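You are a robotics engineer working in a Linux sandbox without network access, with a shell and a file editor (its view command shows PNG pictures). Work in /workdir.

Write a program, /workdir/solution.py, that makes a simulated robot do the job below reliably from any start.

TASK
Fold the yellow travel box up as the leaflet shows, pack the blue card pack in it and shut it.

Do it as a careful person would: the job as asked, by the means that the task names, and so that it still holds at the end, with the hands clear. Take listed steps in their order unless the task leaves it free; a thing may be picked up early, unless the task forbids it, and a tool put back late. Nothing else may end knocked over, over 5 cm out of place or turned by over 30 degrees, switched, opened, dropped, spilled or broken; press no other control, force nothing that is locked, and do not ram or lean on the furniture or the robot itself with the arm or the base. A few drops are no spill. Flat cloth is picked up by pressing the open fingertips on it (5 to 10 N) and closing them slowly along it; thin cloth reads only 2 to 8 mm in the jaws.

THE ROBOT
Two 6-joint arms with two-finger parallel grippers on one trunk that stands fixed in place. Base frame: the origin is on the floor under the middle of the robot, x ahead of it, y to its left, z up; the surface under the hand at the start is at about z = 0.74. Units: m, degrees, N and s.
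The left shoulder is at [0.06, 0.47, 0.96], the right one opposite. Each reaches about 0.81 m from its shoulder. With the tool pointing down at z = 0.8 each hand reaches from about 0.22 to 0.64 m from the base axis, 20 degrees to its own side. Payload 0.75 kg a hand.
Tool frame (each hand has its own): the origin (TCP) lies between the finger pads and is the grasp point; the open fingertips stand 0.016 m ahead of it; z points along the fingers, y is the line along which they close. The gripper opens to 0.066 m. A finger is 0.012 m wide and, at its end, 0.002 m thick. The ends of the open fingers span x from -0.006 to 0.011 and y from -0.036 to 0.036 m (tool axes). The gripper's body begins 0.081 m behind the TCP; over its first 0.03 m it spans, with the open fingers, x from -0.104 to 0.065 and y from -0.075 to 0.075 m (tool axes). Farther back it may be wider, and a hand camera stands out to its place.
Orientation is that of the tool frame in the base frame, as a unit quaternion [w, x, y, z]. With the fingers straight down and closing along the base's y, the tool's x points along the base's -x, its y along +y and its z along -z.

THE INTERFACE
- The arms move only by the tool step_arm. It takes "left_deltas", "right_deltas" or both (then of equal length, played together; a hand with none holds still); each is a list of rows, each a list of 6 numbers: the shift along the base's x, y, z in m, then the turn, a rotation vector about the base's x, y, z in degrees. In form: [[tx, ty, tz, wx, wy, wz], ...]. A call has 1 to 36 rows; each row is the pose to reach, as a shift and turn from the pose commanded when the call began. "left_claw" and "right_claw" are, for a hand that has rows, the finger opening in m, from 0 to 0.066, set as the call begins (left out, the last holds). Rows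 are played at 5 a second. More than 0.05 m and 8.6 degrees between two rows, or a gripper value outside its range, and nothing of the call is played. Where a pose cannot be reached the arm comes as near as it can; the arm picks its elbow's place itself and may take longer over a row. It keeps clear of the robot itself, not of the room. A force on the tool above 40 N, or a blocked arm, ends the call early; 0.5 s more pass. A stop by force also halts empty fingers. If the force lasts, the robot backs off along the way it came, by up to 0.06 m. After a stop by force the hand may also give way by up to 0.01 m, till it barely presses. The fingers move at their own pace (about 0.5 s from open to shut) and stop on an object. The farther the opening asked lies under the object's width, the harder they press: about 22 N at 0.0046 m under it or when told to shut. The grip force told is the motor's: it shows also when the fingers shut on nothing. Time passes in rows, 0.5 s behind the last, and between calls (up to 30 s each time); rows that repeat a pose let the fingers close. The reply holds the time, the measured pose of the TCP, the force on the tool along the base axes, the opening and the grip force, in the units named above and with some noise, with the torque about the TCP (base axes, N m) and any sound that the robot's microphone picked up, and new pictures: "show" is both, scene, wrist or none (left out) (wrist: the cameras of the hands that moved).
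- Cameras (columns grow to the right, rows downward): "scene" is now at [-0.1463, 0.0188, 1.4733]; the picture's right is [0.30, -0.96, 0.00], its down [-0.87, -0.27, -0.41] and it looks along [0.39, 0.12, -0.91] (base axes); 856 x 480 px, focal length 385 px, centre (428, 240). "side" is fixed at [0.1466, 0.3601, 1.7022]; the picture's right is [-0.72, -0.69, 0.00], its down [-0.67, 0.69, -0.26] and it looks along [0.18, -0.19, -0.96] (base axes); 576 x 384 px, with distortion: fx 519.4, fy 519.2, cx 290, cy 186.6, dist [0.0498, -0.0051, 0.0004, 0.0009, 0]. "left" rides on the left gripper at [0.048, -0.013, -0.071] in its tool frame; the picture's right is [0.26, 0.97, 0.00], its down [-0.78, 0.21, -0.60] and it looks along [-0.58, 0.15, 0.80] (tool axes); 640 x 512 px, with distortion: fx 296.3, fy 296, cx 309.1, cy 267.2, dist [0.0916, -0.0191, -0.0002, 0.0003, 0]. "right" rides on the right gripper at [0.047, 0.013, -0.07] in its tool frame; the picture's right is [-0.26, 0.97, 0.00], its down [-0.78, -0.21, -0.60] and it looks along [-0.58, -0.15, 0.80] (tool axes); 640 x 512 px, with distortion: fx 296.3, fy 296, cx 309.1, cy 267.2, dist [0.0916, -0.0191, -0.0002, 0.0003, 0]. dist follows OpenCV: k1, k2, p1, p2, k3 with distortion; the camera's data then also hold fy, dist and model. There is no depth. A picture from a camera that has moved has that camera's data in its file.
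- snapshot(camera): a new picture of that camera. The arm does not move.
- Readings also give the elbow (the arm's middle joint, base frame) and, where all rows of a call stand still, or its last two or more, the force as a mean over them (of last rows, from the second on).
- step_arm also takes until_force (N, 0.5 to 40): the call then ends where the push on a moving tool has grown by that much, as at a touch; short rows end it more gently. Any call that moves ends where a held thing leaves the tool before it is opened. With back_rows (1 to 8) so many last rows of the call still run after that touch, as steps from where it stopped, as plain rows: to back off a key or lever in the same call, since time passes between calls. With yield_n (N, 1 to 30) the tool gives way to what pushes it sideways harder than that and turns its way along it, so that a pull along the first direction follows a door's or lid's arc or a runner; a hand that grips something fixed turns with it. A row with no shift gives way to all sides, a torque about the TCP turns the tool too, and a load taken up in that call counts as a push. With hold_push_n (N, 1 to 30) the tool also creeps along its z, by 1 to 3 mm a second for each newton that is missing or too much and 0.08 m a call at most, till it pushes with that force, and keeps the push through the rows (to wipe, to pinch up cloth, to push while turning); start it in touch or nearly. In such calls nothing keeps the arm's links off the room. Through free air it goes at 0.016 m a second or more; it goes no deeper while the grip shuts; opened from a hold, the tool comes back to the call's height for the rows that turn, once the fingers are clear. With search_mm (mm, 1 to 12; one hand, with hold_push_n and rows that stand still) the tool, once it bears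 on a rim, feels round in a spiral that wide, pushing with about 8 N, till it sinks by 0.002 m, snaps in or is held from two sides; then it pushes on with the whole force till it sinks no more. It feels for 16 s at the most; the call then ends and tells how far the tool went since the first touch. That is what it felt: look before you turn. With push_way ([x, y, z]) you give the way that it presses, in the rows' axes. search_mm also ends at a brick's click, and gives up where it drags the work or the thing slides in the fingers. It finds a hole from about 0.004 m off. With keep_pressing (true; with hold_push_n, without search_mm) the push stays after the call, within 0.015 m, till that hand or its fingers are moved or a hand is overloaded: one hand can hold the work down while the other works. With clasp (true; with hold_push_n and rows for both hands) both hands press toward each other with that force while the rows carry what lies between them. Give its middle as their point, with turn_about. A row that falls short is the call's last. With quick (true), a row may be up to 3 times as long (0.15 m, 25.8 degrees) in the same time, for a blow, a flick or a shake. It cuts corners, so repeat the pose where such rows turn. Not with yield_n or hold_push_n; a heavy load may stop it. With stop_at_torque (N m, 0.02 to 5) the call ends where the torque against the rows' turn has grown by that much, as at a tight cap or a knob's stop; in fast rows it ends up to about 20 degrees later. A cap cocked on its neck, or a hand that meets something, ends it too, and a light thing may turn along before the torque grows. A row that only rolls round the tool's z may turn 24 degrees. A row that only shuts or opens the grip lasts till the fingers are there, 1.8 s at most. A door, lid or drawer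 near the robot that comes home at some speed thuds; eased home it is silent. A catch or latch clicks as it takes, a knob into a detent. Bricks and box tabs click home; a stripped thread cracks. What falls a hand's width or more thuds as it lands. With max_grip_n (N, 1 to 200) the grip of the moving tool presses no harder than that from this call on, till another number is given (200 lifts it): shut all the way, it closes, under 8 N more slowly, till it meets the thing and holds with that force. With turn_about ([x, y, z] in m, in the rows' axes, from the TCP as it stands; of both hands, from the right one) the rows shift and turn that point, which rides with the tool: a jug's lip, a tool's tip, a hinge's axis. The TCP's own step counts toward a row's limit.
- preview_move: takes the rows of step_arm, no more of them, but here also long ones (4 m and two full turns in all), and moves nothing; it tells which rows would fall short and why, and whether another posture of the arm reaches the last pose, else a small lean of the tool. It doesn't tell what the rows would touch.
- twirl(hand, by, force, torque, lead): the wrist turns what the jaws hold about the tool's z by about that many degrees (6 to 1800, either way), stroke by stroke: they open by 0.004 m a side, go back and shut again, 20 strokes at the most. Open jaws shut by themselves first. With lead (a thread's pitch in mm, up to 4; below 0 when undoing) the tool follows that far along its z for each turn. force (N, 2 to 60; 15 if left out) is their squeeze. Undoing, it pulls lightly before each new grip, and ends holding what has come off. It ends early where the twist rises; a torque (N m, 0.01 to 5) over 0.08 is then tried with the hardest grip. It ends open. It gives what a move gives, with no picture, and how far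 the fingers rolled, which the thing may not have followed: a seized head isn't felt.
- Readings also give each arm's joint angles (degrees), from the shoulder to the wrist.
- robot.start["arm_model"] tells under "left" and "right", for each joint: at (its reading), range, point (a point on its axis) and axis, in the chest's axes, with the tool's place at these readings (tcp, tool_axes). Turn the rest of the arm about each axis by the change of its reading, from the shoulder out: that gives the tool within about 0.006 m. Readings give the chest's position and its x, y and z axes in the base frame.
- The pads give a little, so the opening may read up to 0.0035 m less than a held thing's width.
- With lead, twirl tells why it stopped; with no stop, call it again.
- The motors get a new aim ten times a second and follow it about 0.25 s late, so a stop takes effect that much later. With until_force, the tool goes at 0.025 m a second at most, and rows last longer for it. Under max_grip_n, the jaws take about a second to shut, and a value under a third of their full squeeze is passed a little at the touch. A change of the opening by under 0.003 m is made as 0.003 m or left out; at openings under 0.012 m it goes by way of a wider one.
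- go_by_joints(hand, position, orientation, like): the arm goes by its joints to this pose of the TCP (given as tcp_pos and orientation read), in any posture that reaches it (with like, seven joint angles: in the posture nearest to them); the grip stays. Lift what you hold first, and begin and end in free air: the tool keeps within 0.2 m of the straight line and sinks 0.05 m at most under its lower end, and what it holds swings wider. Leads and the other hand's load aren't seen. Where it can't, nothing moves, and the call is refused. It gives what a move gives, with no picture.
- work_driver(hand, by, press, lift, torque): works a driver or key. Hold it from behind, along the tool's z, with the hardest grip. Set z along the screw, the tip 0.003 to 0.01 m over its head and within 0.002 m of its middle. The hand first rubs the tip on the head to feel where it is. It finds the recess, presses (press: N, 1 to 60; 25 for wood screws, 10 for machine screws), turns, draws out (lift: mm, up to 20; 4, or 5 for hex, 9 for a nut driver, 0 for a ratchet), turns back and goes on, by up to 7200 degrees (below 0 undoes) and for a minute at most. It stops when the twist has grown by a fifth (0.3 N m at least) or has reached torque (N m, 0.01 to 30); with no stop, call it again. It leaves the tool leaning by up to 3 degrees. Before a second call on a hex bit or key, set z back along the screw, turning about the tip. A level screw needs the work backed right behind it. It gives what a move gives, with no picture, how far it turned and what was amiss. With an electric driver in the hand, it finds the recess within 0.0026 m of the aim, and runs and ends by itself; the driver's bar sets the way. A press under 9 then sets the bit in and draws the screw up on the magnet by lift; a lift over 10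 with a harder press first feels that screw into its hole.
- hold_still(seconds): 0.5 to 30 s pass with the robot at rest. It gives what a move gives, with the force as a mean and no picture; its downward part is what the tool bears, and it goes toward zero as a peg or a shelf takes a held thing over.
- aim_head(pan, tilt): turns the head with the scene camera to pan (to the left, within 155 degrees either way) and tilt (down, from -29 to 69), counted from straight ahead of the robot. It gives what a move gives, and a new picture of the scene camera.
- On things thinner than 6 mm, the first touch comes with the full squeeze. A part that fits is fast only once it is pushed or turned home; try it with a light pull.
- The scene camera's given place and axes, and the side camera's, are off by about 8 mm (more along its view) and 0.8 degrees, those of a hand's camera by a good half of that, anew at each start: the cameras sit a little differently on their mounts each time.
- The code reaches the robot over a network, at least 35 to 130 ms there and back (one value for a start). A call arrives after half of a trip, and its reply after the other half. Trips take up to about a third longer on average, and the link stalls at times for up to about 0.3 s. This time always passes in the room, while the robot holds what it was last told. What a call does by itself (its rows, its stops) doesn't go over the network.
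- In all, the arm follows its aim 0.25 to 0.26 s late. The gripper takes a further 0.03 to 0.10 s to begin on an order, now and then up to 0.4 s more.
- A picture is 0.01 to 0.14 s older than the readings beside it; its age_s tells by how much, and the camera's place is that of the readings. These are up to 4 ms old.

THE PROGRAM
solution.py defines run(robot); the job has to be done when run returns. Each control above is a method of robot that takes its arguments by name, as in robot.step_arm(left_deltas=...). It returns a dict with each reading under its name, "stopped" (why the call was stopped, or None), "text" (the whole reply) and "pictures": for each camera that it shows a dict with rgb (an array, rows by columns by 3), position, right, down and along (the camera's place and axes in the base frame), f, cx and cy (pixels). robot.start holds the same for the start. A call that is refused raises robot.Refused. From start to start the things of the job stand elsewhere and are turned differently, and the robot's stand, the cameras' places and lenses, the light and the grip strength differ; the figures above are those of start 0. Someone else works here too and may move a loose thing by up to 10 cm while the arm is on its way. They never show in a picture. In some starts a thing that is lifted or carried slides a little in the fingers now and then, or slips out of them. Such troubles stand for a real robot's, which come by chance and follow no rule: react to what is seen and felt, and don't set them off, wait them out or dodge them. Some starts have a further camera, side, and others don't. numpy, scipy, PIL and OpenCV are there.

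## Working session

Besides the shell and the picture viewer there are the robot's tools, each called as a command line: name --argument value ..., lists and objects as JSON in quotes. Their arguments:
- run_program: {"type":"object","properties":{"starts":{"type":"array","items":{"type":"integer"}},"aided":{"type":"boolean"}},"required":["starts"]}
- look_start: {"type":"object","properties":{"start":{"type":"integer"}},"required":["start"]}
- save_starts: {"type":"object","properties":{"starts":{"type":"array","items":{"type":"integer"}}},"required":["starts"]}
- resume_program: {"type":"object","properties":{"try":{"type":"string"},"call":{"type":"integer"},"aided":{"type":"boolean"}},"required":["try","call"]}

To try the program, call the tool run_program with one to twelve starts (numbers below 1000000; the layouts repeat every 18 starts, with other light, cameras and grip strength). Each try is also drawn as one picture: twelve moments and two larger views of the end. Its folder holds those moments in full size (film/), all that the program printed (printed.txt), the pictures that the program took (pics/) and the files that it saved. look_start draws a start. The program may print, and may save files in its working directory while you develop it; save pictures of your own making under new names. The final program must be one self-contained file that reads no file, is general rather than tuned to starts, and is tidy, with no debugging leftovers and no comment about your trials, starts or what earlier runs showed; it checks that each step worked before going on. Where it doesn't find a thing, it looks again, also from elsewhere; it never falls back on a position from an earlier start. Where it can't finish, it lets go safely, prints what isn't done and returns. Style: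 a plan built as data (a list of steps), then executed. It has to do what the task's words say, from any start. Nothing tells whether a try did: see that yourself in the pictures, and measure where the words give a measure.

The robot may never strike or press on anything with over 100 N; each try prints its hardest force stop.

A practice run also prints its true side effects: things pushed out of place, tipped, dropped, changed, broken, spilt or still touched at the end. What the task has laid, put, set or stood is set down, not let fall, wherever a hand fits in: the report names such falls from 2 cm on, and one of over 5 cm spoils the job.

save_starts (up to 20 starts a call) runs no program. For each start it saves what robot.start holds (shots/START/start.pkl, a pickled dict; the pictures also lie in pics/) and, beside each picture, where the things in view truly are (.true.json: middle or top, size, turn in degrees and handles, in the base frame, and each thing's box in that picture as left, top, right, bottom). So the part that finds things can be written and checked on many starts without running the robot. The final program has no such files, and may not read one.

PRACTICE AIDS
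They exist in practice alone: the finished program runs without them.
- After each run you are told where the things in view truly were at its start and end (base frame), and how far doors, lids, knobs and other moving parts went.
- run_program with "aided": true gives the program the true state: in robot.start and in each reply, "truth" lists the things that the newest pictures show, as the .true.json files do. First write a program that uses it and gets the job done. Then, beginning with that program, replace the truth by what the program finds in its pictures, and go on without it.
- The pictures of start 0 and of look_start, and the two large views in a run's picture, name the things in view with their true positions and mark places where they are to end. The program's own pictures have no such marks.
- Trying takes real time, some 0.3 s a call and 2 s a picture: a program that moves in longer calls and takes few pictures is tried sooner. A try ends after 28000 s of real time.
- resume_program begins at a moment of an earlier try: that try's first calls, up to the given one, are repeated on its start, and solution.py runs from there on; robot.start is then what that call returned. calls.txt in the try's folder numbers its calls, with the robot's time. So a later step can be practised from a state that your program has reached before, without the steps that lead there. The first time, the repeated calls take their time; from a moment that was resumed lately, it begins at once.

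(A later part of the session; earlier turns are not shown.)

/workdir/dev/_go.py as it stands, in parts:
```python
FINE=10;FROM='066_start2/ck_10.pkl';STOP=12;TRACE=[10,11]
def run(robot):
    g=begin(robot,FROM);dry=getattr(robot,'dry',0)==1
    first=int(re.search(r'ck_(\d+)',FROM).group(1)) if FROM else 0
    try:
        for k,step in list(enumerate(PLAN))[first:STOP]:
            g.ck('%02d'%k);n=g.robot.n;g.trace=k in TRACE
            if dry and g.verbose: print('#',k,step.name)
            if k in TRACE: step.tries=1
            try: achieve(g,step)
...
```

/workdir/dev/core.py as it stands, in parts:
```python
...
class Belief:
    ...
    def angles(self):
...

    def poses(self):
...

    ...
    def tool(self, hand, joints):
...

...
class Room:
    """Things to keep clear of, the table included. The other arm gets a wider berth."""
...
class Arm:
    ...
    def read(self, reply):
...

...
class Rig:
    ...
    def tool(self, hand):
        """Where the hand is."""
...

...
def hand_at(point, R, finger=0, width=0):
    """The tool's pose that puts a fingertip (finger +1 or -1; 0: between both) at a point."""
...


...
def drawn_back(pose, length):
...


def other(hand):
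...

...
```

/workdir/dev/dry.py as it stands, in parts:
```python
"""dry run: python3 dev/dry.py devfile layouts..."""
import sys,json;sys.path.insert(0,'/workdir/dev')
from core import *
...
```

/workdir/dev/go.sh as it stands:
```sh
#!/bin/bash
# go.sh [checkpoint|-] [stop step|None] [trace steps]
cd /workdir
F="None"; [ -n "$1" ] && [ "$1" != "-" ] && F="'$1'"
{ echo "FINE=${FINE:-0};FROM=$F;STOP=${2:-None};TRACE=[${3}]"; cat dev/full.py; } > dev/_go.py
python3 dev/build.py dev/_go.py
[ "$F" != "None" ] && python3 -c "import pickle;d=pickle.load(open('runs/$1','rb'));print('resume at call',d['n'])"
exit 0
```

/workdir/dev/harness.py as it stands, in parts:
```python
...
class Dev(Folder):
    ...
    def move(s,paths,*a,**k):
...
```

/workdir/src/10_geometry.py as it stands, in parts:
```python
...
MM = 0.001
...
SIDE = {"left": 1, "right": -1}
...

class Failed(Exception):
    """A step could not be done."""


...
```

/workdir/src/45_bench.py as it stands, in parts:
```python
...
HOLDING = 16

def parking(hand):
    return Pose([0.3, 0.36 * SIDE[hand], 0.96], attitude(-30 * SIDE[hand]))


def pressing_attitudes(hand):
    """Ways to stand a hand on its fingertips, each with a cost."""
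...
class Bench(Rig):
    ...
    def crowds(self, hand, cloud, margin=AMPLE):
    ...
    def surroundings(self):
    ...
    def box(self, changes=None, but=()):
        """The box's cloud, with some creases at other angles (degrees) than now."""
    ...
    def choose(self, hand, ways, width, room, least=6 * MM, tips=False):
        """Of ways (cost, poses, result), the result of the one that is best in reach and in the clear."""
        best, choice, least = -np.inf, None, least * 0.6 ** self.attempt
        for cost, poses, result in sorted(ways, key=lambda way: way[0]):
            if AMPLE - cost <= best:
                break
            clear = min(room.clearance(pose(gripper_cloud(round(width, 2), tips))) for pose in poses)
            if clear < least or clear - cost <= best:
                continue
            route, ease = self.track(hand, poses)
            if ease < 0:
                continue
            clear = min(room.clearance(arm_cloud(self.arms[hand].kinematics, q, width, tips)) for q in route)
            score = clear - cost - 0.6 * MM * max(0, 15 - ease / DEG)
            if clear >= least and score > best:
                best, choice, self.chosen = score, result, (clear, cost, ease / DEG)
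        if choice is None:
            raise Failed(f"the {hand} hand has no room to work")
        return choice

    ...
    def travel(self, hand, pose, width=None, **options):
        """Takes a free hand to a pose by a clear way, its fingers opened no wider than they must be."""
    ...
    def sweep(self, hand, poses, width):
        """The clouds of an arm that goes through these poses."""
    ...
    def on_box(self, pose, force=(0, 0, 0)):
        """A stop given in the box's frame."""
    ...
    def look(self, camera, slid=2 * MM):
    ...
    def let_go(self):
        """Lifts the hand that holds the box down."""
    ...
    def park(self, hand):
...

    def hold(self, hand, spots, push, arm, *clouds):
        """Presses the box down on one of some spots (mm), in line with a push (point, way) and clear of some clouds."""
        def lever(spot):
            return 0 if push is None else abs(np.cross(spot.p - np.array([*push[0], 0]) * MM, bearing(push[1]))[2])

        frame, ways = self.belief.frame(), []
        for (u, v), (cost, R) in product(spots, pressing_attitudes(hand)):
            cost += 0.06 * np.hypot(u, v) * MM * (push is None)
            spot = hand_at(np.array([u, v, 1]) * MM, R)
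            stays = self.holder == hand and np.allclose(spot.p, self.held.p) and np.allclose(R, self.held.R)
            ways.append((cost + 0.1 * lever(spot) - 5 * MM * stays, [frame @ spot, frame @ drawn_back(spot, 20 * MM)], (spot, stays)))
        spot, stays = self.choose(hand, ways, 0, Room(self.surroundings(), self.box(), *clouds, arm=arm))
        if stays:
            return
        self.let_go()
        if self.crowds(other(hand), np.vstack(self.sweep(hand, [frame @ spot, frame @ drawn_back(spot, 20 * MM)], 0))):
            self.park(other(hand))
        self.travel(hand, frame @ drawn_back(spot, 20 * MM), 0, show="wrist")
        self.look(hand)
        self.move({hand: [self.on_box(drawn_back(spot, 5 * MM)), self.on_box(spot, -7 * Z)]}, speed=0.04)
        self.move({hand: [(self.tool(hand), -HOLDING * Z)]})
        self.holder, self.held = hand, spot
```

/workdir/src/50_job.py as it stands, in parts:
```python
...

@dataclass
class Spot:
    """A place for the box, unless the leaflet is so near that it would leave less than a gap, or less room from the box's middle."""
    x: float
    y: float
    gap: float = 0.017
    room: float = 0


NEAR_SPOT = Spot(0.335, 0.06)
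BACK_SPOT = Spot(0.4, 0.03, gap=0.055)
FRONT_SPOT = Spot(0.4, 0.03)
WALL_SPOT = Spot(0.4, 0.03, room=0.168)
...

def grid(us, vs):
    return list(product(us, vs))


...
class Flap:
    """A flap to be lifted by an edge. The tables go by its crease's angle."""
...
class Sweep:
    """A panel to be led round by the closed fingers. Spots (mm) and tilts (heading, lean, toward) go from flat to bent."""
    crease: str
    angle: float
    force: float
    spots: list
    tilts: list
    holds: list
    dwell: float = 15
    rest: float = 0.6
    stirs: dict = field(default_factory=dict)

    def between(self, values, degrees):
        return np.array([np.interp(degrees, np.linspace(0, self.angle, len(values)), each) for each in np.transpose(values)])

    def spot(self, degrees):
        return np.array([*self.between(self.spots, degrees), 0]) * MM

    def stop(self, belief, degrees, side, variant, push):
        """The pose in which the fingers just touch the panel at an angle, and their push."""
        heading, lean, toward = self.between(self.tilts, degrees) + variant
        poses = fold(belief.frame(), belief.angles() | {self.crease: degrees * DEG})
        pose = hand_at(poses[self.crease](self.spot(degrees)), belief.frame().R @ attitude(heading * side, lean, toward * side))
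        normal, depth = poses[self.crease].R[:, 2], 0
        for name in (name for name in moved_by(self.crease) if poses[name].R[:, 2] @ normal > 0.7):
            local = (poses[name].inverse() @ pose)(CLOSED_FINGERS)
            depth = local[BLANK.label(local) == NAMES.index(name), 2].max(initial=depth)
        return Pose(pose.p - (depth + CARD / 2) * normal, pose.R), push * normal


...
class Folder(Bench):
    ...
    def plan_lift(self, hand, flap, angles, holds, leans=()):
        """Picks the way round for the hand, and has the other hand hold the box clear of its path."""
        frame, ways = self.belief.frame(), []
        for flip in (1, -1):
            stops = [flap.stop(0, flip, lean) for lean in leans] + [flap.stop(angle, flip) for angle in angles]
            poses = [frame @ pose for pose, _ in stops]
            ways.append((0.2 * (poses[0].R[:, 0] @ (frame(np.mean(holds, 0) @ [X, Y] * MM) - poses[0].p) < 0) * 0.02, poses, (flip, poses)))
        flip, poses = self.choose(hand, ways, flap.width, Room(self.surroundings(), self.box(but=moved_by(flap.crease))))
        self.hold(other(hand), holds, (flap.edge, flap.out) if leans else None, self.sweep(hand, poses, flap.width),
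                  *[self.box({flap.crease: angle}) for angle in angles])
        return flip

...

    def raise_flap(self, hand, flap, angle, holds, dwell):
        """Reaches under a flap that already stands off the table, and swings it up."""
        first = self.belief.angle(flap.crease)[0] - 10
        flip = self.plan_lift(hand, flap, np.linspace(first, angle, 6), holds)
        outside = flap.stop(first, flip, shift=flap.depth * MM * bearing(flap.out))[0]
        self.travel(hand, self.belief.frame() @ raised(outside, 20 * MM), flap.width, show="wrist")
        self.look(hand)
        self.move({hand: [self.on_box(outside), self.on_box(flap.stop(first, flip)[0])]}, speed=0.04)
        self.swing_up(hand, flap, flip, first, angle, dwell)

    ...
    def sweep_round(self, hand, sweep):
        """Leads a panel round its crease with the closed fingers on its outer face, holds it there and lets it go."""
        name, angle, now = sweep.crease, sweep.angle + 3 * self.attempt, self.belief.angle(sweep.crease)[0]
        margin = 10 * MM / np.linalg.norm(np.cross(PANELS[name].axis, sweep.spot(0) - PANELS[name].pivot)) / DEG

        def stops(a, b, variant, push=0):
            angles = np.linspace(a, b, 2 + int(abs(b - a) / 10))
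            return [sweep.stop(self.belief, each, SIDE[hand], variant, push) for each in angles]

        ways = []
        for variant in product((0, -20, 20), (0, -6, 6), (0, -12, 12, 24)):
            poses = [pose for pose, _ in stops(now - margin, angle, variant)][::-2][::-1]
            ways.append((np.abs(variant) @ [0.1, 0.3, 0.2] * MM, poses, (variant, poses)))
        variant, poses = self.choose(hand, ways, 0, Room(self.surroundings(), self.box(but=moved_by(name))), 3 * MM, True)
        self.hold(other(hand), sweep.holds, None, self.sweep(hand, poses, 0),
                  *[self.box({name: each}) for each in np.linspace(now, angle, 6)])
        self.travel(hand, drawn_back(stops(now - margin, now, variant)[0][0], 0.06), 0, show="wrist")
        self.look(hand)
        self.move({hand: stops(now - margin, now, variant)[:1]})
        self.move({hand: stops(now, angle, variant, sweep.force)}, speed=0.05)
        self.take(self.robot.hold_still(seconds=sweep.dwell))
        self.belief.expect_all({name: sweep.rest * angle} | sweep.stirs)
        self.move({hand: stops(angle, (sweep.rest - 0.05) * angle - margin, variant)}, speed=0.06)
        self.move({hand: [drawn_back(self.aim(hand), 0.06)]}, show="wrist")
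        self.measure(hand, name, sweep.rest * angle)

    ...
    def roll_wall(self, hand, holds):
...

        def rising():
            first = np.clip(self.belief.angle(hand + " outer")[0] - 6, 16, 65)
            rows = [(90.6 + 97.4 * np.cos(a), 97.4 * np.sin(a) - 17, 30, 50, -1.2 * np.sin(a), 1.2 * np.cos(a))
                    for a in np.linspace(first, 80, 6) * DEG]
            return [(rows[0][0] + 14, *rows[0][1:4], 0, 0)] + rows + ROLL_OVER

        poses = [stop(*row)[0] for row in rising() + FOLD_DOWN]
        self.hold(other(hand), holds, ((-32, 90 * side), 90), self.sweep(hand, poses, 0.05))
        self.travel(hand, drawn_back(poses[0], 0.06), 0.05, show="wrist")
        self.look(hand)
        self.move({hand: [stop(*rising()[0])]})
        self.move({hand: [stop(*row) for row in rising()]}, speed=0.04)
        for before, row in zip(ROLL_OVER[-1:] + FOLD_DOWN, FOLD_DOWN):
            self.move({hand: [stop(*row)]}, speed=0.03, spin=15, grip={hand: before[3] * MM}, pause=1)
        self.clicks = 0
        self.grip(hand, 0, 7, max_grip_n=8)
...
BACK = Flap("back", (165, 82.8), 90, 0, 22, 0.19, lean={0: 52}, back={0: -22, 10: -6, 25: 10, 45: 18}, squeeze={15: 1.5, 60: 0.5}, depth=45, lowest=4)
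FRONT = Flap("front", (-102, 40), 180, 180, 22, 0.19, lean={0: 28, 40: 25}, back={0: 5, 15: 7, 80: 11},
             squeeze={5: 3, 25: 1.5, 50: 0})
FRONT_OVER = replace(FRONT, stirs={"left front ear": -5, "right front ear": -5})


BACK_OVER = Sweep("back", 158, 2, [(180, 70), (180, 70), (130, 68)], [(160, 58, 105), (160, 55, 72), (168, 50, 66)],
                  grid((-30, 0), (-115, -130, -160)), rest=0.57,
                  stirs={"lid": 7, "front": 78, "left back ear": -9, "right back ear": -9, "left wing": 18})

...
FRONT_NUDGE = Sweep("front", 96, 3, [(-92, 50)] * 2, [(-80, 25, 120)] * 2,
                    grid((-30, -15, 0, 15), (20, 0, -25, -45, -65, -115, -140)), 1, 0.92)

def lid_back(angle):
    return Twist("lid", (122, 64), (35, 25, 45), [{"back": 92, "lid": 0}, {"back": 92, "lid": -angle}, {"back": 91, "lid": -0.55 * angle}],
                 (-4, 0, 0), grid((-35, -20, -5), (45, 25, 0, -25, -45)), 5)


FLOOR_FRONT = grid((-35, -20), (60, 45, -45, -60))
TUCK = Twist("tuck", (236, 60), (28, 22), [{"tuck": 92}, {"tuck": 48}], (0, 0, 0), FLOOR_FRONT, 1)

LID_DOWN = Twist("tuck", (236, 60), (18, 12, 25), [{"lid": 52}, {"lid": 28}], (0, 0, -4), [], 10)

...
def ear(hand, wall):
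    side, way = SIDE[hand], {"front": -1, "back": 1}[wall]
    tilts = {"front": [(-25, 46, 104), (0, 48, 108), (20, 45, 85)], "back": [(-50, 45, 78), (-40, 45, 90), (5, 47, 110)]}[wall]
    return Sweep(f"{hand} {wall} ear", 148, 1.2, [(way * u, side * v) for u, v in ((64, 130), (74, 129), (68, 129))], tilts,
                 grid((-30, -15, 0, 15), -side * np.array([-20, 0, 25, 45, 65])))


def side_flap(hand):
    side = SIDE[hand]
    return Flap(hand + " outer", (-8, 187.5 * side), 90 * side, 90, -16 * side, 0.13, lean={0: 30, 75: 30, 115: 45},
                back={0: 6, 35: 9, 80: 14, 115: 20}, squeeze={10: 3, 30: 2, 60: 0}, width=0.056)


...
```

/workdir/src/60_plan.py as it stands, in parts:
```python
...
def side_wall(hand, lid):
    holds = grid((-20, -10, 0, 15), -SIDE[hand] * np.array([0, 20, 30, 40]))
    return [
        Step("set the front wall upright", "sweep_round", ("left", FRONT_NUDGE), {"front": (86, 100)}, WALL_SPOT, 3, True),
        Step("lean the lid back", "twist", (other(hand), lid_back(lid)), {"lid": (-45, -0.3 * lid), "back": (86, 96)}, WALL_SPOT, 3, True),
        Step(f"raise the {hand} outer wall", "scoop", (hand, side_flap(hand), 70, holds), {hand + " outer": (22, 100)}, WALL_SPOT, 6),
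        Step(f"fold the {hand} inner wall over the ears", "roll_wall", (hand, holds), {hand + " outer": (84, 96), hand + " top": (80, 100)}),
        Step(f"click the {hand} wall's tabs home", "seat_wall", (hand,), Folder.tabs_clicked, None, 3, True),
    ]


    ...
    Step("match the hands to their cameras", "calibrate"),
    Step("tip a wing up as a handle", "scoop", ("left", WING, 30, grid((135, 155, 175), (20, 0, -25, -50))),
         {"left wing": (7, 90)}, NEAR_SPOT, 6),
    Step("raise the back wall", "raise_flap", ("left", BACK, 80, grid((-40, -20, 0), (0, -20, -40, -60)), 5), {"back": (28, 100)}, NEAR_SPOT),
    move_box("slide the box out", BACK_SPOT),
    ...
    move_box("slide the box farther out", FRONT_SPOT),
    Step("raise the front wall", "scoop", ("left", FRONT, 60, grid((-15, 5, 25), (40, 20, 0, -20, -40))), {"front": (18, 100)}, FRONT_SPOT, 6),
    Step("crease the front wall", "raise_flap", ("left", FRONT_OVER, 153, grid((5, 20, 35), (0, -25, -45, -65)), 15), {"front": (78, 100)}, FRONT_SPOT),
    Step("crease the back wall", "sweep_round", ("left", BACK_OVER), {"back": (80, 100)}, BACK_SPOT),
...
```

```bash
cd /workdir && cat > /tmp/e.py <<'EOF'
import sys;sys.path.insert(0,'/workdir/dev');from sub import *
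f='src/45_bench.py'
between(f,"    def hold(self",None,'''    def hold(self, hand, holds, arm, *clouds):
        """Presses the box down in the best of some ways that is clear of the other arm and of some clouds."""
        frame, ways = self.belief.frame(), []
        for (u, v), (cost, R) in product(product(holds.us, holds.vs), pressing_attitudes(hand)):
            if not holds.span or abs(R[2, 1]) < 0.01:
                spot = hand_at(np.array([u, v, 1]) * MM, R)
                stays = self.holder == hand and np.allclose(spot.p, self.held.p) and np.allclose(R, self.held.R)
                cost += (0.1 * (abs(u - holds.us[0]) + abs(v - holds.vs[0])) - 5 * stays) * MM
                ways.append((cost, [frame @ spot, frame @ drawn_back(spot, 20 * MM)], (spot, stays)))
        spot, stays = self.choose(hand, ways, holds.span, Room(self.surroundings(), self.box(), *clouds, arm=arm))
        if stays:
            return
        self.let_go()
        if self.crowds(other(hand), np.vstack(self.sweep(hand, [frame @ spot, frame @ drawn_back(spot, 20 * MM)], holds.span))):
            self.park(other(hand))
        self.travel(hand, frame @ drawn_back(spot, 20 * MM), holds.span, show="wrist")
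        self.look(hand)
        self.move({hand: [self.on_box(drawn_back(spot, 5 * MM)), self.on_box(spot, -7 * Z)]}, speed=0.04)
        self.move({hand: [(self.tool(hand), -HOLDING * Z)]})
        self.holder, self.held = hand, spot
''')
sub(f,"def parking(hand):",'''@dataclass
class Holds:
    """Places (mm) at which the box may be held down, the best first, and how far apart the fingers stand."""
    us: tuple
    vs: tuple
    span: float = 0

    def on(self, side):
        return replace(self, vs=tuple(side * v for v in self.vs))


def parking(hand):''')
f='src/50_job.py'
between(f,"def grid(us, vs):","@dataclass\nclass Flap","")
sub(f,"holds: list","holds: Holds",9)
sub(f,"ways.append((0.2 * (poses[0].R[:, 0] @ (frame(np.mean(holds, 0) @ [X, Y] * MM) - poses[0].p) < 0) * 0.02, poses, (flip, poses)))",
 "camera_away = poses[0].R[:, 0] @ (frame(np.array([np.mean(holds.us), np.mean(holds.vs), 0]) * MM) - poses[0].p) < 0\n            ways.append((4 * MM * camera_away, poses, (flip, poses)))")
sub(f,"""holds, (flap.edge, flap.out) if leans else None, self.sweep(hand, poses, flap.width),
                  *[""","holds, self.sweep(hand, poses, flap.width), *[")
sub(f,"holds, None, self.sweep","holds, self.sweep",9)
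sub(f,"holds, ((-32, 90 * side), 90), self.sweep","holds, self.sweep")
sub(f,"grid((-30, 0), (-115, -130, -160))","BESIDE_FLOOR",2)
sub(f,"\n\nBACK_OVER = ","\n\nBESIDE_FLOOR = Holds((-12, -24, 0), (-110, -120, -130, -150), 0.05)\nBACK_OVER = ")
sub(f,"grid((-30, -15, 0, 15), (20, 0, -25, -45, -65, -115, -140))","Holds((0, -15, 15, -30), (20, 0, -25, -45, -65, -115, -140))")
sub(f,"grid((-35, -20, -5), (45, 25, 0, -25, -45))","Holds((-20, -35, -5), (0, 25, -25, 45, -45))")
sub(f,"grid((-35, -20), (60, 45, -45, -60))","Holds((-20, -35), (45, 60, -45, -60))")
sub(f,"grid((-30, -15, 0, 15), -side * np.array([-20, 0, 25, 45, 65]))","Holds((0, -15, 15, -30), (0, 20, -25, -45, -65)).on(side)")
sub(f,"(0, 0, -4), [], 10)","(0, 0, -4), None, 10)")
sub(f,'Flap("front", (-102, 40), 180, 180, 22, 0.19','Flap("front", (-102, 30), 180, 180, 22, 0.19')
sub(f,"squeeze={5: 3, 25: 1.5, 50: 0})","squeeze={5: 3, 25: 1.5, 50: 0}, rub=(8, 7))")
sub(f,"replace(FRONT, stirs","replace(FRONT, edge=(-102, 25), stirs")
sub(f,"60: 0}, width=0.056)","60: 0}, rub=(6, 5), width=0.056)")
between(f,"    def raise_flap(self","        outside = ",'''    def raise_flap(self, hand, flap, angles, holds, dwell):
        """Reaches under a flap that already stands off the table, and swings it up to the first of some angles that there is room for."""
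        first = self.belief.angle(flap.crease)[0] - 10
        for angle in angles:
            try:
                flip = self.plan_lift(hand, flap, np.linspace(first, angle, 6), holds)
                break
            except NoRoom:
                if angle == angles[-1]:
                    raise
''')
sub('src/45_bench.py','raise Failed(f"the {hand} hand has no room to work")','raise NoRoom(f"the {hand} hand has no room to work")')
f='src/10_geometry.py'
s=open('/workdir/'+f).read();i=s.index('class Failed');j=s.index('\n\n\n',i);open('/workdir/'+f,'w').write(s[:j]+'\n\n\nclass NoRoom(Failed):\n    """Nothing was moved, as no way was clear."""'+s[j:])
f='src/60_plan.py'
sub(f,"holds = grid((-20, -10, 0, 15), -SIDE[hand] * np.array([0, 20, 30, 40]))","holds = Holds((-15, -25, 0, 15), (0, -20, -30, -40)).on(SIDE[hand])")
sub(f,"grid((135, 155, 175), (20, 0, -25, -50))","Holds((170, 150, 135), (0, 20, -25, -50))")
sub(f,"BACK, 80, grid((-40, -20, 0), (0, -20, -40, -60))","BACK, (110, 95, 80), Holds((0, -20, -40), (0, -20, -40, -60))")
sub(f,"grid((-15, 5, 25), (40, 20, 0, -20, -40))","Holds((5, -15, 25), (30, 15, 0, -20, -40))")
sub(f,"FRONT_OVER, 153, grid((5, 20, 35), (0, -25, -45, -65))","FRONT_OVER, (153,), Holds((20, 30, 5), (10, -5, -20, -35, -50))")
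EOF
python3 /tmp/e.py; grep -n "grid(" src/5* src/6*; dev/go.sh - 13; cp dev/_go.py /tmp/go13.py; (V=1 timeout 560 python3 -u dev/dry.py /tmp/go13.py 0 > /tmp/d0.txt 2>&1 & V=1 timeout 560 python3 -u dev/dry.py /tmp/go13.py 2 > /tmp/d1.txt 2>&1; wait; cat /tmp/d0.txt /tmp/d1.txt | awk '/^# 4/{p=1} /^==/{print;p=0} p')
```

```text
== layout 0
# 4 tip a wing up as a handle
  chose left clear 15 cost 0.0 ease 27 [1]
  chose right clear 24 cost 6.0 ease 15 tip [170. -25.   1.] lean 32 to -115 cube 138 
# 5 raise the back wall
  chose left clear 18 cost 4.0 ease 30 [-1]
  chose left clear 17 cost 0.0 ease 26 [1]
  chose right clear 6 cost 8.6 ease 23 tip [-40. -20.   1.] lean 15 to -55 cube 1 
   WARN call 42 plate right 10
   WARN call 43 plate right 10
# 6 slide the box out
   WARN call 51 plate right 10
  chose left clear 15 cost 3.0 ease 16 tip [  0. 150.   1.] lean 32 to 90 cube 90
  chose right clear 24 cost 0.5 ease 34 tip [   0. -150.    1.] lean 0 to -180 cube 180
# 7 raise the back wall clear of the leaflet
  chose left clear 25 cost 6.6 ease 28 (0, 6, 24)
  chose right clear 23 cost 7.9 ease 13 tip [ -12. -150.    1.] lean 32 to -90 cube 90 
# 8 slide the box farther out
  chose left clear 25 cost 3.5 ease 17 tip [  0. 150.   1.] lean 32 to 90 cube -140
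  chose right clear 22 cost 4.4 ease 14 tip [   0. -150.    1.] lean 32 to -90 cube 40
# 9 raise the front wall
  chose left clear 25 cost 4.0 ease 27 [-1]
  chose right clear 7 cost 13.1 ease 21 tip [-15. -40.   1.] lean 45 to -90 cube -90 
# 10 crease the front wall
  chose left clear 25 cost 4.0 ease 27 [-1]
Trying to crease the front wall: the right hand has no room to work.
   FAILED  ['run', 'achieve', 'recover']
   calls 90 robot time 250 cpu 45
== layout 2
# 4 tip a wing up as a handle
  chose left clear 25 cost 0.0 ease 18 [1]
  chose right clear 25 cost 7.6 ease 13 tip [170. -50.   1.] lean 32 to -135 cube -135 
# 5 raise the back wall
  chose left clear 18 cost 4.0 ease 21 [-1]
  chose right clear 8 cost 4.1 ease 17 tip [0. 0. 1.] lean 45 to -160 cube -84 
   WARN call 41 plate right 8
   WARN call 42 plate right 10
   WARN call 43 plate right 10
# 6 slide the box out
   WARN call 51 plate right 10
  chose left clear 23 cost 2.6 ease 4 tip [  0. 150.   1.] lean 32 to 160 cube 131
  chose right clear 25 cost 1.6 ease 23 tip [   0. -150.    1.] lean 15 to -90 cube -90
# 7 raise the back wall clear of the leaflet
# 8 slide the box farther out
# 9 raise the front wall
  chose left clear 25 cost 4.0 ease 27 [-1]
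  chose right clear 13 cost 12.0 ease 19 tip [  5. -40.   1.] lean 45 to -90 cube -0 
# 10 crease the front wall
  chose left clear 25 cost 4.0 ease 27 [-1]
  chose right clear 8 cost 11.5 ease 20 tip [ 30. -50.   1.] lean 45 to -90 cube 145 
# 11 crease the back wall
  chose left clear 25 cost 0.0 ease 17 (0, 0, 0)
  chose right clear 19 cost 8.1 ease 27 tip [ -12. -150.    1.] lean 45 to -90 cube -90 
# 12 fold the left front ear in
  chose left clear 7 cost 0.0 ease 22 (0, 0, 0)
  chose right clear 18 cost 5.7 ease 20 tip [  0. -25.   1.] lean 23 to -160 cube -2 
   calls 105 robot time 318 cpu 68
```

```bash
cd /workdir; wc -l src/*.py; cat src/45_bench.py
```

```text
  182 src/10_geometry.py
  120 src/20_box.py
  342 src/30_vision.py
   65 src/35_things.py
   56 src/38_room.py
  201 src/40_motion.py
  300 src/45_bench.py
  588 src/50_job.py
  100 src/60_plan.py
 1954 total


# ---------------------------------------------------------------- working at the table

HOLDING = 16


@dataclass
class Holds:
    """Places (mm) at which the box may be held down, the best first, and how far apart the fingers stand."""
    us: tuple
    vs: tuple
    span: float = 0

    def on(self, side):
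        return replace(self, vs=tuple(side * v for v in self.vs))


def parking(hand):
    return Pose([0.3, 0.36 * SIDE[hand], 0.96], attitude(-30 * SIDE[hand]))


def pressing_attitudes(hand):
    """Ways to stand a hand on its fingertips, each with a cost."""
    side = SIDE[hand]
    leans = [(0, 0)] + list(product((15, 23, 32, 45), (55, 90, 115, 135, 160)))
    return [(lean * 0.08 * MM + abs(heading + 45) * 0.01 * MM, attitude(heading * side, lean, toward * side))
            for (lean, toward), heading in product(leans, range(-180, 180, 45))]


class Bench(Rig):
    """The robot with what it knows of the things on the table."""

    def __init__(self, robot):
        super().__init__(robot)
        self.pack, self.packed, self.leaflet = None, False, np.zeros((0, 3))
        self.holder, self.held, self.attempt = None, None, 0

    def body(self, hand):
        return arm_cloud(self.arms[hand].kinematics, self.joints(hand), self.arms[hand].width)

    def crowds(self, hand, cloud, margin=AMPLE):
        return cKDTree(self.body(hand)).query(cloud, distance_upper_bound=margin)[0].min() < margin

    def meets(self, goal):
        return all(least <= self.belief.angle(crease)[0] <= most for crease, (least, most) in goal.items())

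    def surroundings(self):
        heights = np.arange(0, 0.25, SPACING)[:, None, None]
        leaflet = (self.leaflet + heights * [0.15, 0, 1]).reshape(-1, 3)
        return np.vstack([ROBOT_PLATE, leaflet] + ([self.pack(surface(PACK))] if self.pack and not self.packed else []))

    def box(self, changes=None, but=()):
        """The box's cloud, with some creases at other angles (degrees) than now."""
        angles = self.belief.angles() | {name: angle * DEG for name, angle in (changes or {}).items()}
        cloud = box_cloud(self.belief.frame(), angles, but)
        return np.vstack([cloud, self.belief.frame()(surface(PACK))]) if self.packed else cloud

    def track(self, hand, poses):
        """The joint angles along a list of poses, and the least ease on the way."""
        kinematics = self.arms[hand].kinematics
        q, miss = kinematics.posture(poses[0])
        route = [q]
        for pose in poses[1:]:
            q, more = kinematics.solve(pose, q)
            route, miss = route + [q], max(miss, more)
        return route, min(map(kinematics.ease, route)) if miss < 0.5 * MM else -1

    def choose(self, hand, ways, width, room, least=6 * MM, tips=False):
        """Of ways (cost, poses, result), the result of the one that is best in reach and in the clear."""
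        best, choice, least = -np.inf, None, least * 0.6 ** self.attempt
        for cost, poses, result in sorted(ways, key=lambda way: way[0]):
            if AMPLE - cost <= best:
                break
            clear = min(room.clearance(pose(gripper_cloud(round(width, 2), tips))) for pose in poses)
            if clear < least or clear - cost <= best:
                continue
            route, ease = self.track(hand, poses)
            if ease < 0:
                continue
            clear = min(room.clearance(arm_cloud(self.arms[hand].kinematics, q, width, tips)) for q in route)
            score = clear - cost - 0.6 * MM * max(0, 15 - ease / DEG)
            if clear >= least and score > best:
                best, choice, self.chosen = score, result, (clear, cost, ease / DEG)
        if choice is None:
            raise NoRoom(f"the {hand} hand has no room to work")
        return choice

    def grip(self, hand, width, pause=3, **options):
        """Opens or shuts the fingers where the hand is."""
        self.move({hand: [(self.aim(hand), self.arms[hand].push)]}, grip={hand: width}, pause=pause, **options)

    def travel(self, hand, pose, width=None, **options):
        """Takes a free hand to a pose by a clear way, its fingers opened no wider than they must be."""
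        arm = self.arms[hand]
        width = arm.width if width is None else width
        narrow = min(width, arm.width)
        room = Room(self.surroundings(), self.box(), self.body(other(hand)))
        start, (goal, miss) = self.joints(hand), arm.kinematics.posture(pose)
        if miss > 2 * MM:
            raise Failed(f"the {hand} hand cannot reach {pose.p.round(3)}")
        if self.crowds(other(hand), arm_cloud(arm.kinematics, goal, width), 5 * MM):
            raise Failed(f"the {other(hand)} hand is in the way")
        ends = [(arm.kinematics.pose(q).p, room.clearance(arm_cloud(arm.kinematics, q, narrow)) - 2 * MM) for q in (start, goal)]

        def spare(q):
            """The room at some joint angles beyond what is wanted there: less of it near the way's ends."""
            place = arm.kinematics.pose(q).p
            wanted = min(18 * MM, *(clear + 0.15 * np.linalg.norm(place - end) for end, clear in ends))
            return room.clearance(arm_cloud(arm.kinematics, q, narrow)) / max(wanted, 1 * MM)

        def exits(q):
            here = arm.kinematics.pose(q)
            ways = [[], [drawn_back(here, 0.05)], [raised(here, 0.06)], [raised(here, 0.13)]]
            ways += [[first, Pose(first.p + [-0.02, 0.1 * SIDE[hand], 0.03], first.R)] for first in ways[1] + ways[2]]
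            ways += [way + [parking(hand)] for way in ways[:4]]
            tracks = [[q] + [arm.kinematics.posture(stop)[0] for stop in way] for way in ways]
            return [track for track in tracks if np.abs(np.diff(track[:2], axis=0)).sum() < 3 or len(track) == 2]

        def length(stops):
            return (np.abs(np.diff(stops, axis=0)) * [3, 3, 3, 1, 1, 1]).max(1).sum() + 0.05 * len(stops)

        @lru_cache
        def leg(a, b):
            steps = np.linspace(a, b, 2 + int(length([a, b]) / (5 * DEG)))
            return steps, min(map(spare, steps))

        best = (-np.inf, None)
        for stops in sorted((a + b[::-1] for a, b in product(exits(start), exits(goal))), key=length):
            legs = [leg(tuple(a), tuple(b)) for a, b in zip(stops, stops[1:])]
            clear = min(clear for _, clear in legs)
            if clear > best[0]:
                best = (clear, np.vstack([steps for steps, _ in legs]))
            if clear >= 1:
                break
        if best[0] < 0.5:
            raise Failed(f"the {hand} hand has no clear way")
        if width < arm.width - 3 * MM:
            self.grip(hand, width, 1)
        more = arm.adrift or width > narrow + 3 * MM
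        self.swing(hand, best[1], **({} if more else options))
        if arm.adrift:
            self.jump(hand, arm.command, like=self.reply[hand + "_joint angles"])
        if more:
            self.move({hand: [pose]}, grip={hand: width}, pause=2, **options)

    def sweep(self, hand, poses, width):
        """The clouds of an arm that goes through these poses."""
        return [arm_cloud(self.arms[hand].kinematics, q, width) for q in self.track(hand, poses)[0]]

    def on_box(self, pose, force=(0, 0, 0)):
        """A stop given in the box's frame."""
        frame = self.belief.frame()
        return frame @ pose, frame.R @ force

    def picture(self, camera):
        fresh = camera in self.reply.get("pictures", {})
        return self.view(camera, self.reply if fresh else None)

    def fit_box(self, view, slid=2 * MM):
        """Fits the box to a picture, allowing for ever larger slides. Tells whether it fits."""
        belief = self.belief
        before, best = (belief.x, belief.P), None
        for spread in (slid, slid + 4 * MM, slid + 12 * MM):
            belief.x, belief.P = before[0].copy(), before[1].copy()
            belief.doubt(spread, spread / 0.12)
            agree = belief.fit(view, belief.box_edges)
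            if best is None or agree.sum() > 1.15 * best[0].sum() + 5:
                best = (agree, belief.x, belief.P)
            if best[0].sum() > 0.8 * len(best[0]):
                break
        fits = best[0].sum() >= 0.45 * len(best[0]) - 5
        belief.x, belief.P = best[1:] if fits else before
        self.seen = (best[0].sum(), best[0].sum() / max(1, len(best[0])))
        return fits

    def look(self, camera, slid=2 * MM):
        if not self.fit_box(self.picture(camera), slid):
            raise Failed("the box is not where it was")

    def viewpoints(self, hand, crease):
        """Cameras that show a crease's panel: as they stand, and then the hand's from above and from the side."""
        yield hand
        yield "scene"
        for leans, towards in (((10, 25), (90, 135, 180)), ((50, 40), (90, 65, 115))):
            middle, ways = self.belief.poses()[crease](PANELS[crease].middle()), []
            for (k, lean), (j, toward), heading, away in product(enumerate(leans), enumerate(towards), range(-180, 180, 45), (0.08, 0.12)):
                pose = drawn_back(hand_at(middle, attitude(heading, lean, toward * SIDE[hand])), away)
                ways.append(((k + j + 50 * away) * MM + 0.01 * abs(self.aim(hand).gap(pose)[1]), [pose], pose))
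            try:
                room = Room(self.surroundings(), self.box(), arm=[self.body(other(hand))])
                self.travel(hand, self.choose(hand, ways, WIDE_OPEN, room, 15 * MM, True), WIDE_OPEN, show="wrist")
            except Failed:
                continue
            yield hand

    def measure(self, hand, crease, expected):
        """Finds a crease's angle afresh, from more pictures until they leave no doubt."""
        belief, degrees = self.belief, np.arange(-46 if crease == "lid" else -2, 130, 2.0)
        support, fits = -np.minimum(((degrees - expected) / 12) ** 2, 3), False
        belief.expect(crease, expected, 6)
        for camera in self.viewpoints(hand, crease):
            view, before = self.picture(camera), (belief.x.copy(), belief.P.copy())
            fitted = self.fit_box(view)
            support += belief.support(view, crease, degrees)
            peak = degrees[support.argmax()]
            if abs(peak - belief.angle(crease)[0]) > 4:
                belief.x, belief.P = before
                belief.expect(crease, peak, 3)
                fitted = self.fit_box(view)
            fits |= fitted
            self.lead = (camera, peak, support.max() - support[np.abs(degrees - peak) > 10].max())
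            if fitted and support.max() > support[np.abs(degrees - peak) > 10].max() + 8:
                break
        if not fits:
            raise Failed("the box is not where it was")

    def scenes(self):
        """Pictures of the table from the head, turned in several ways."""
        for pan, tilt in ((5, 55), (25, 50), (-20, 50)):
            self.take(self.robot.aim_head(pan=pan, tilt=tilt))
            yield self.picture("scene")

    def locate_box(self, headings):
        """Finds the box anywhere on the table, and the leaflet beyond it. Returns the picture that shows them."""
        for view in self.scenes():
            for tried in (headings, np.arange(-6, 7, 2)):
                score, *place = find_box(self.belief, view, self.belief.heading() + tried)
                if score > 0.25:
                    self.belief.place(*place, 10 * MM, 2 * DEG)
            if score > 0.25 and self.fit_box(view):
                return view
        raise Failed("the box is not to be seen")

    def locate_pack(self, camera):
        """Finds the pack with a camera or, failing that, from the head. Tells whether it lay where it was thought to."""
        def views():
            yield self.picture(camera)
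            for hand in HANDS:
                self.park(hand)
            yield from self.scenes()

        for k, view in enumerate(views()):
            score, pose = find_pack(self.belief, view)
            if score > 0.7:
                before, self.pack = self.pack, pose
                return k == 0 and before is not None and before.gap(pose)[0] < 0.03
        raise Failed("the pack is not to be seen")

    def withdraw(self):
        """Gets both hands off the box, whatever they were doing, and parks them."""
        self.holder = None
        for hand, arm in self.arms.items():
            if self.crowds(hand, np.vstack([self.box(), self.belief.frame()(PANEL_CLOUDS["floor"])]), 0.03) or self.aim(hand).p[2] < TABLE_Z + 0.05:
                self.move({hand: [self.tool(hand)]}, grip={hand: max(arm.width, 0.014)}, pause=2, max_grip_n=200)
                for way_out in (drawn_back, raised):
                    with suppress(Failed):
                        self.move({hand: [way_out(self.aim(hand), 0.06)]}, speed=0.05)
                        break
        for hand in HANDS:
            try:
                self.park(hand)
            except Failed:
                with suppress(Failed):
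                    self.move({hand: [raised(self.aim(hand), 0.08)]})
                self.jump(hand, parking(hand))

    def let_go(self):
        """Lifts the hand that holds the box down."""
        hand, self.holder = self.holder, None
        if hand:
            here = self.aim(hand)
            self.move({hand: [raised(here, 2 * MM), drawn_back(raised(here, 12 * MM), 15 * MM)]}, speed=0.06)

    def park(self, hand):
        if self.holder == hand:
            self.let_go()
        if self.aim(hand).gap(parking(hand))[0] > 0.03:
            self.travel(hand, parking(hand))

    def hold(self, hand, holds, arm, *clouds):
        """Presses the box down in the best of some ways that is clear of the other arm and of some clouds."""
        frame, ways = self.belief.frame(), []
        for (u, v), (cost, R) in product(product(holds.us, holds.vs), pressing_attitudes(hand)):
            if not holds.span or abs(R[2, 1]) < 0.01:
                spot = hand_at(np.array([u, v, 1]) * MM, R)
                stays = self.holder == hand and np.allclose(spot.p, self.held.p) and np.allclose(R, self.held.R)
                cost += (0.1 * (abs(u - holds.us[0]) + abs(v - holds.vs[0])) - 5 * stays) * MM
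                ways.append((cost, [frame @ spot, frame @ drawn_back(spot, 20 * MM)], (spot, stays)))
        spot, stays = self.choose(hand, ways, holds.span, Room(self.surroundings(), self.box(), *clouds, arm=arm))
        if stays:
            return
        self.let_go()
        if self.crowds(other(hand), np.vstack(self.sweep(hand, [frame @ spot, frame @ drawn_back(spot, 20 * MM)], holds.span))):
            self.park(other(hand))
        self.travel(hand, frame @ drawn_back(spot, 20 * MM), holds.span, show="wrist")
        self.look(hand)
        self.move({hand: [self.on_box(drawn_back(spot, 5 * MM)), self.on_box(spot, -7 * Z)]}, speed=0.04)
        self.move({hand: [(self.tool(hand), -HOLDING * Z)]})
        self.holder, self.held = hand, spot
```

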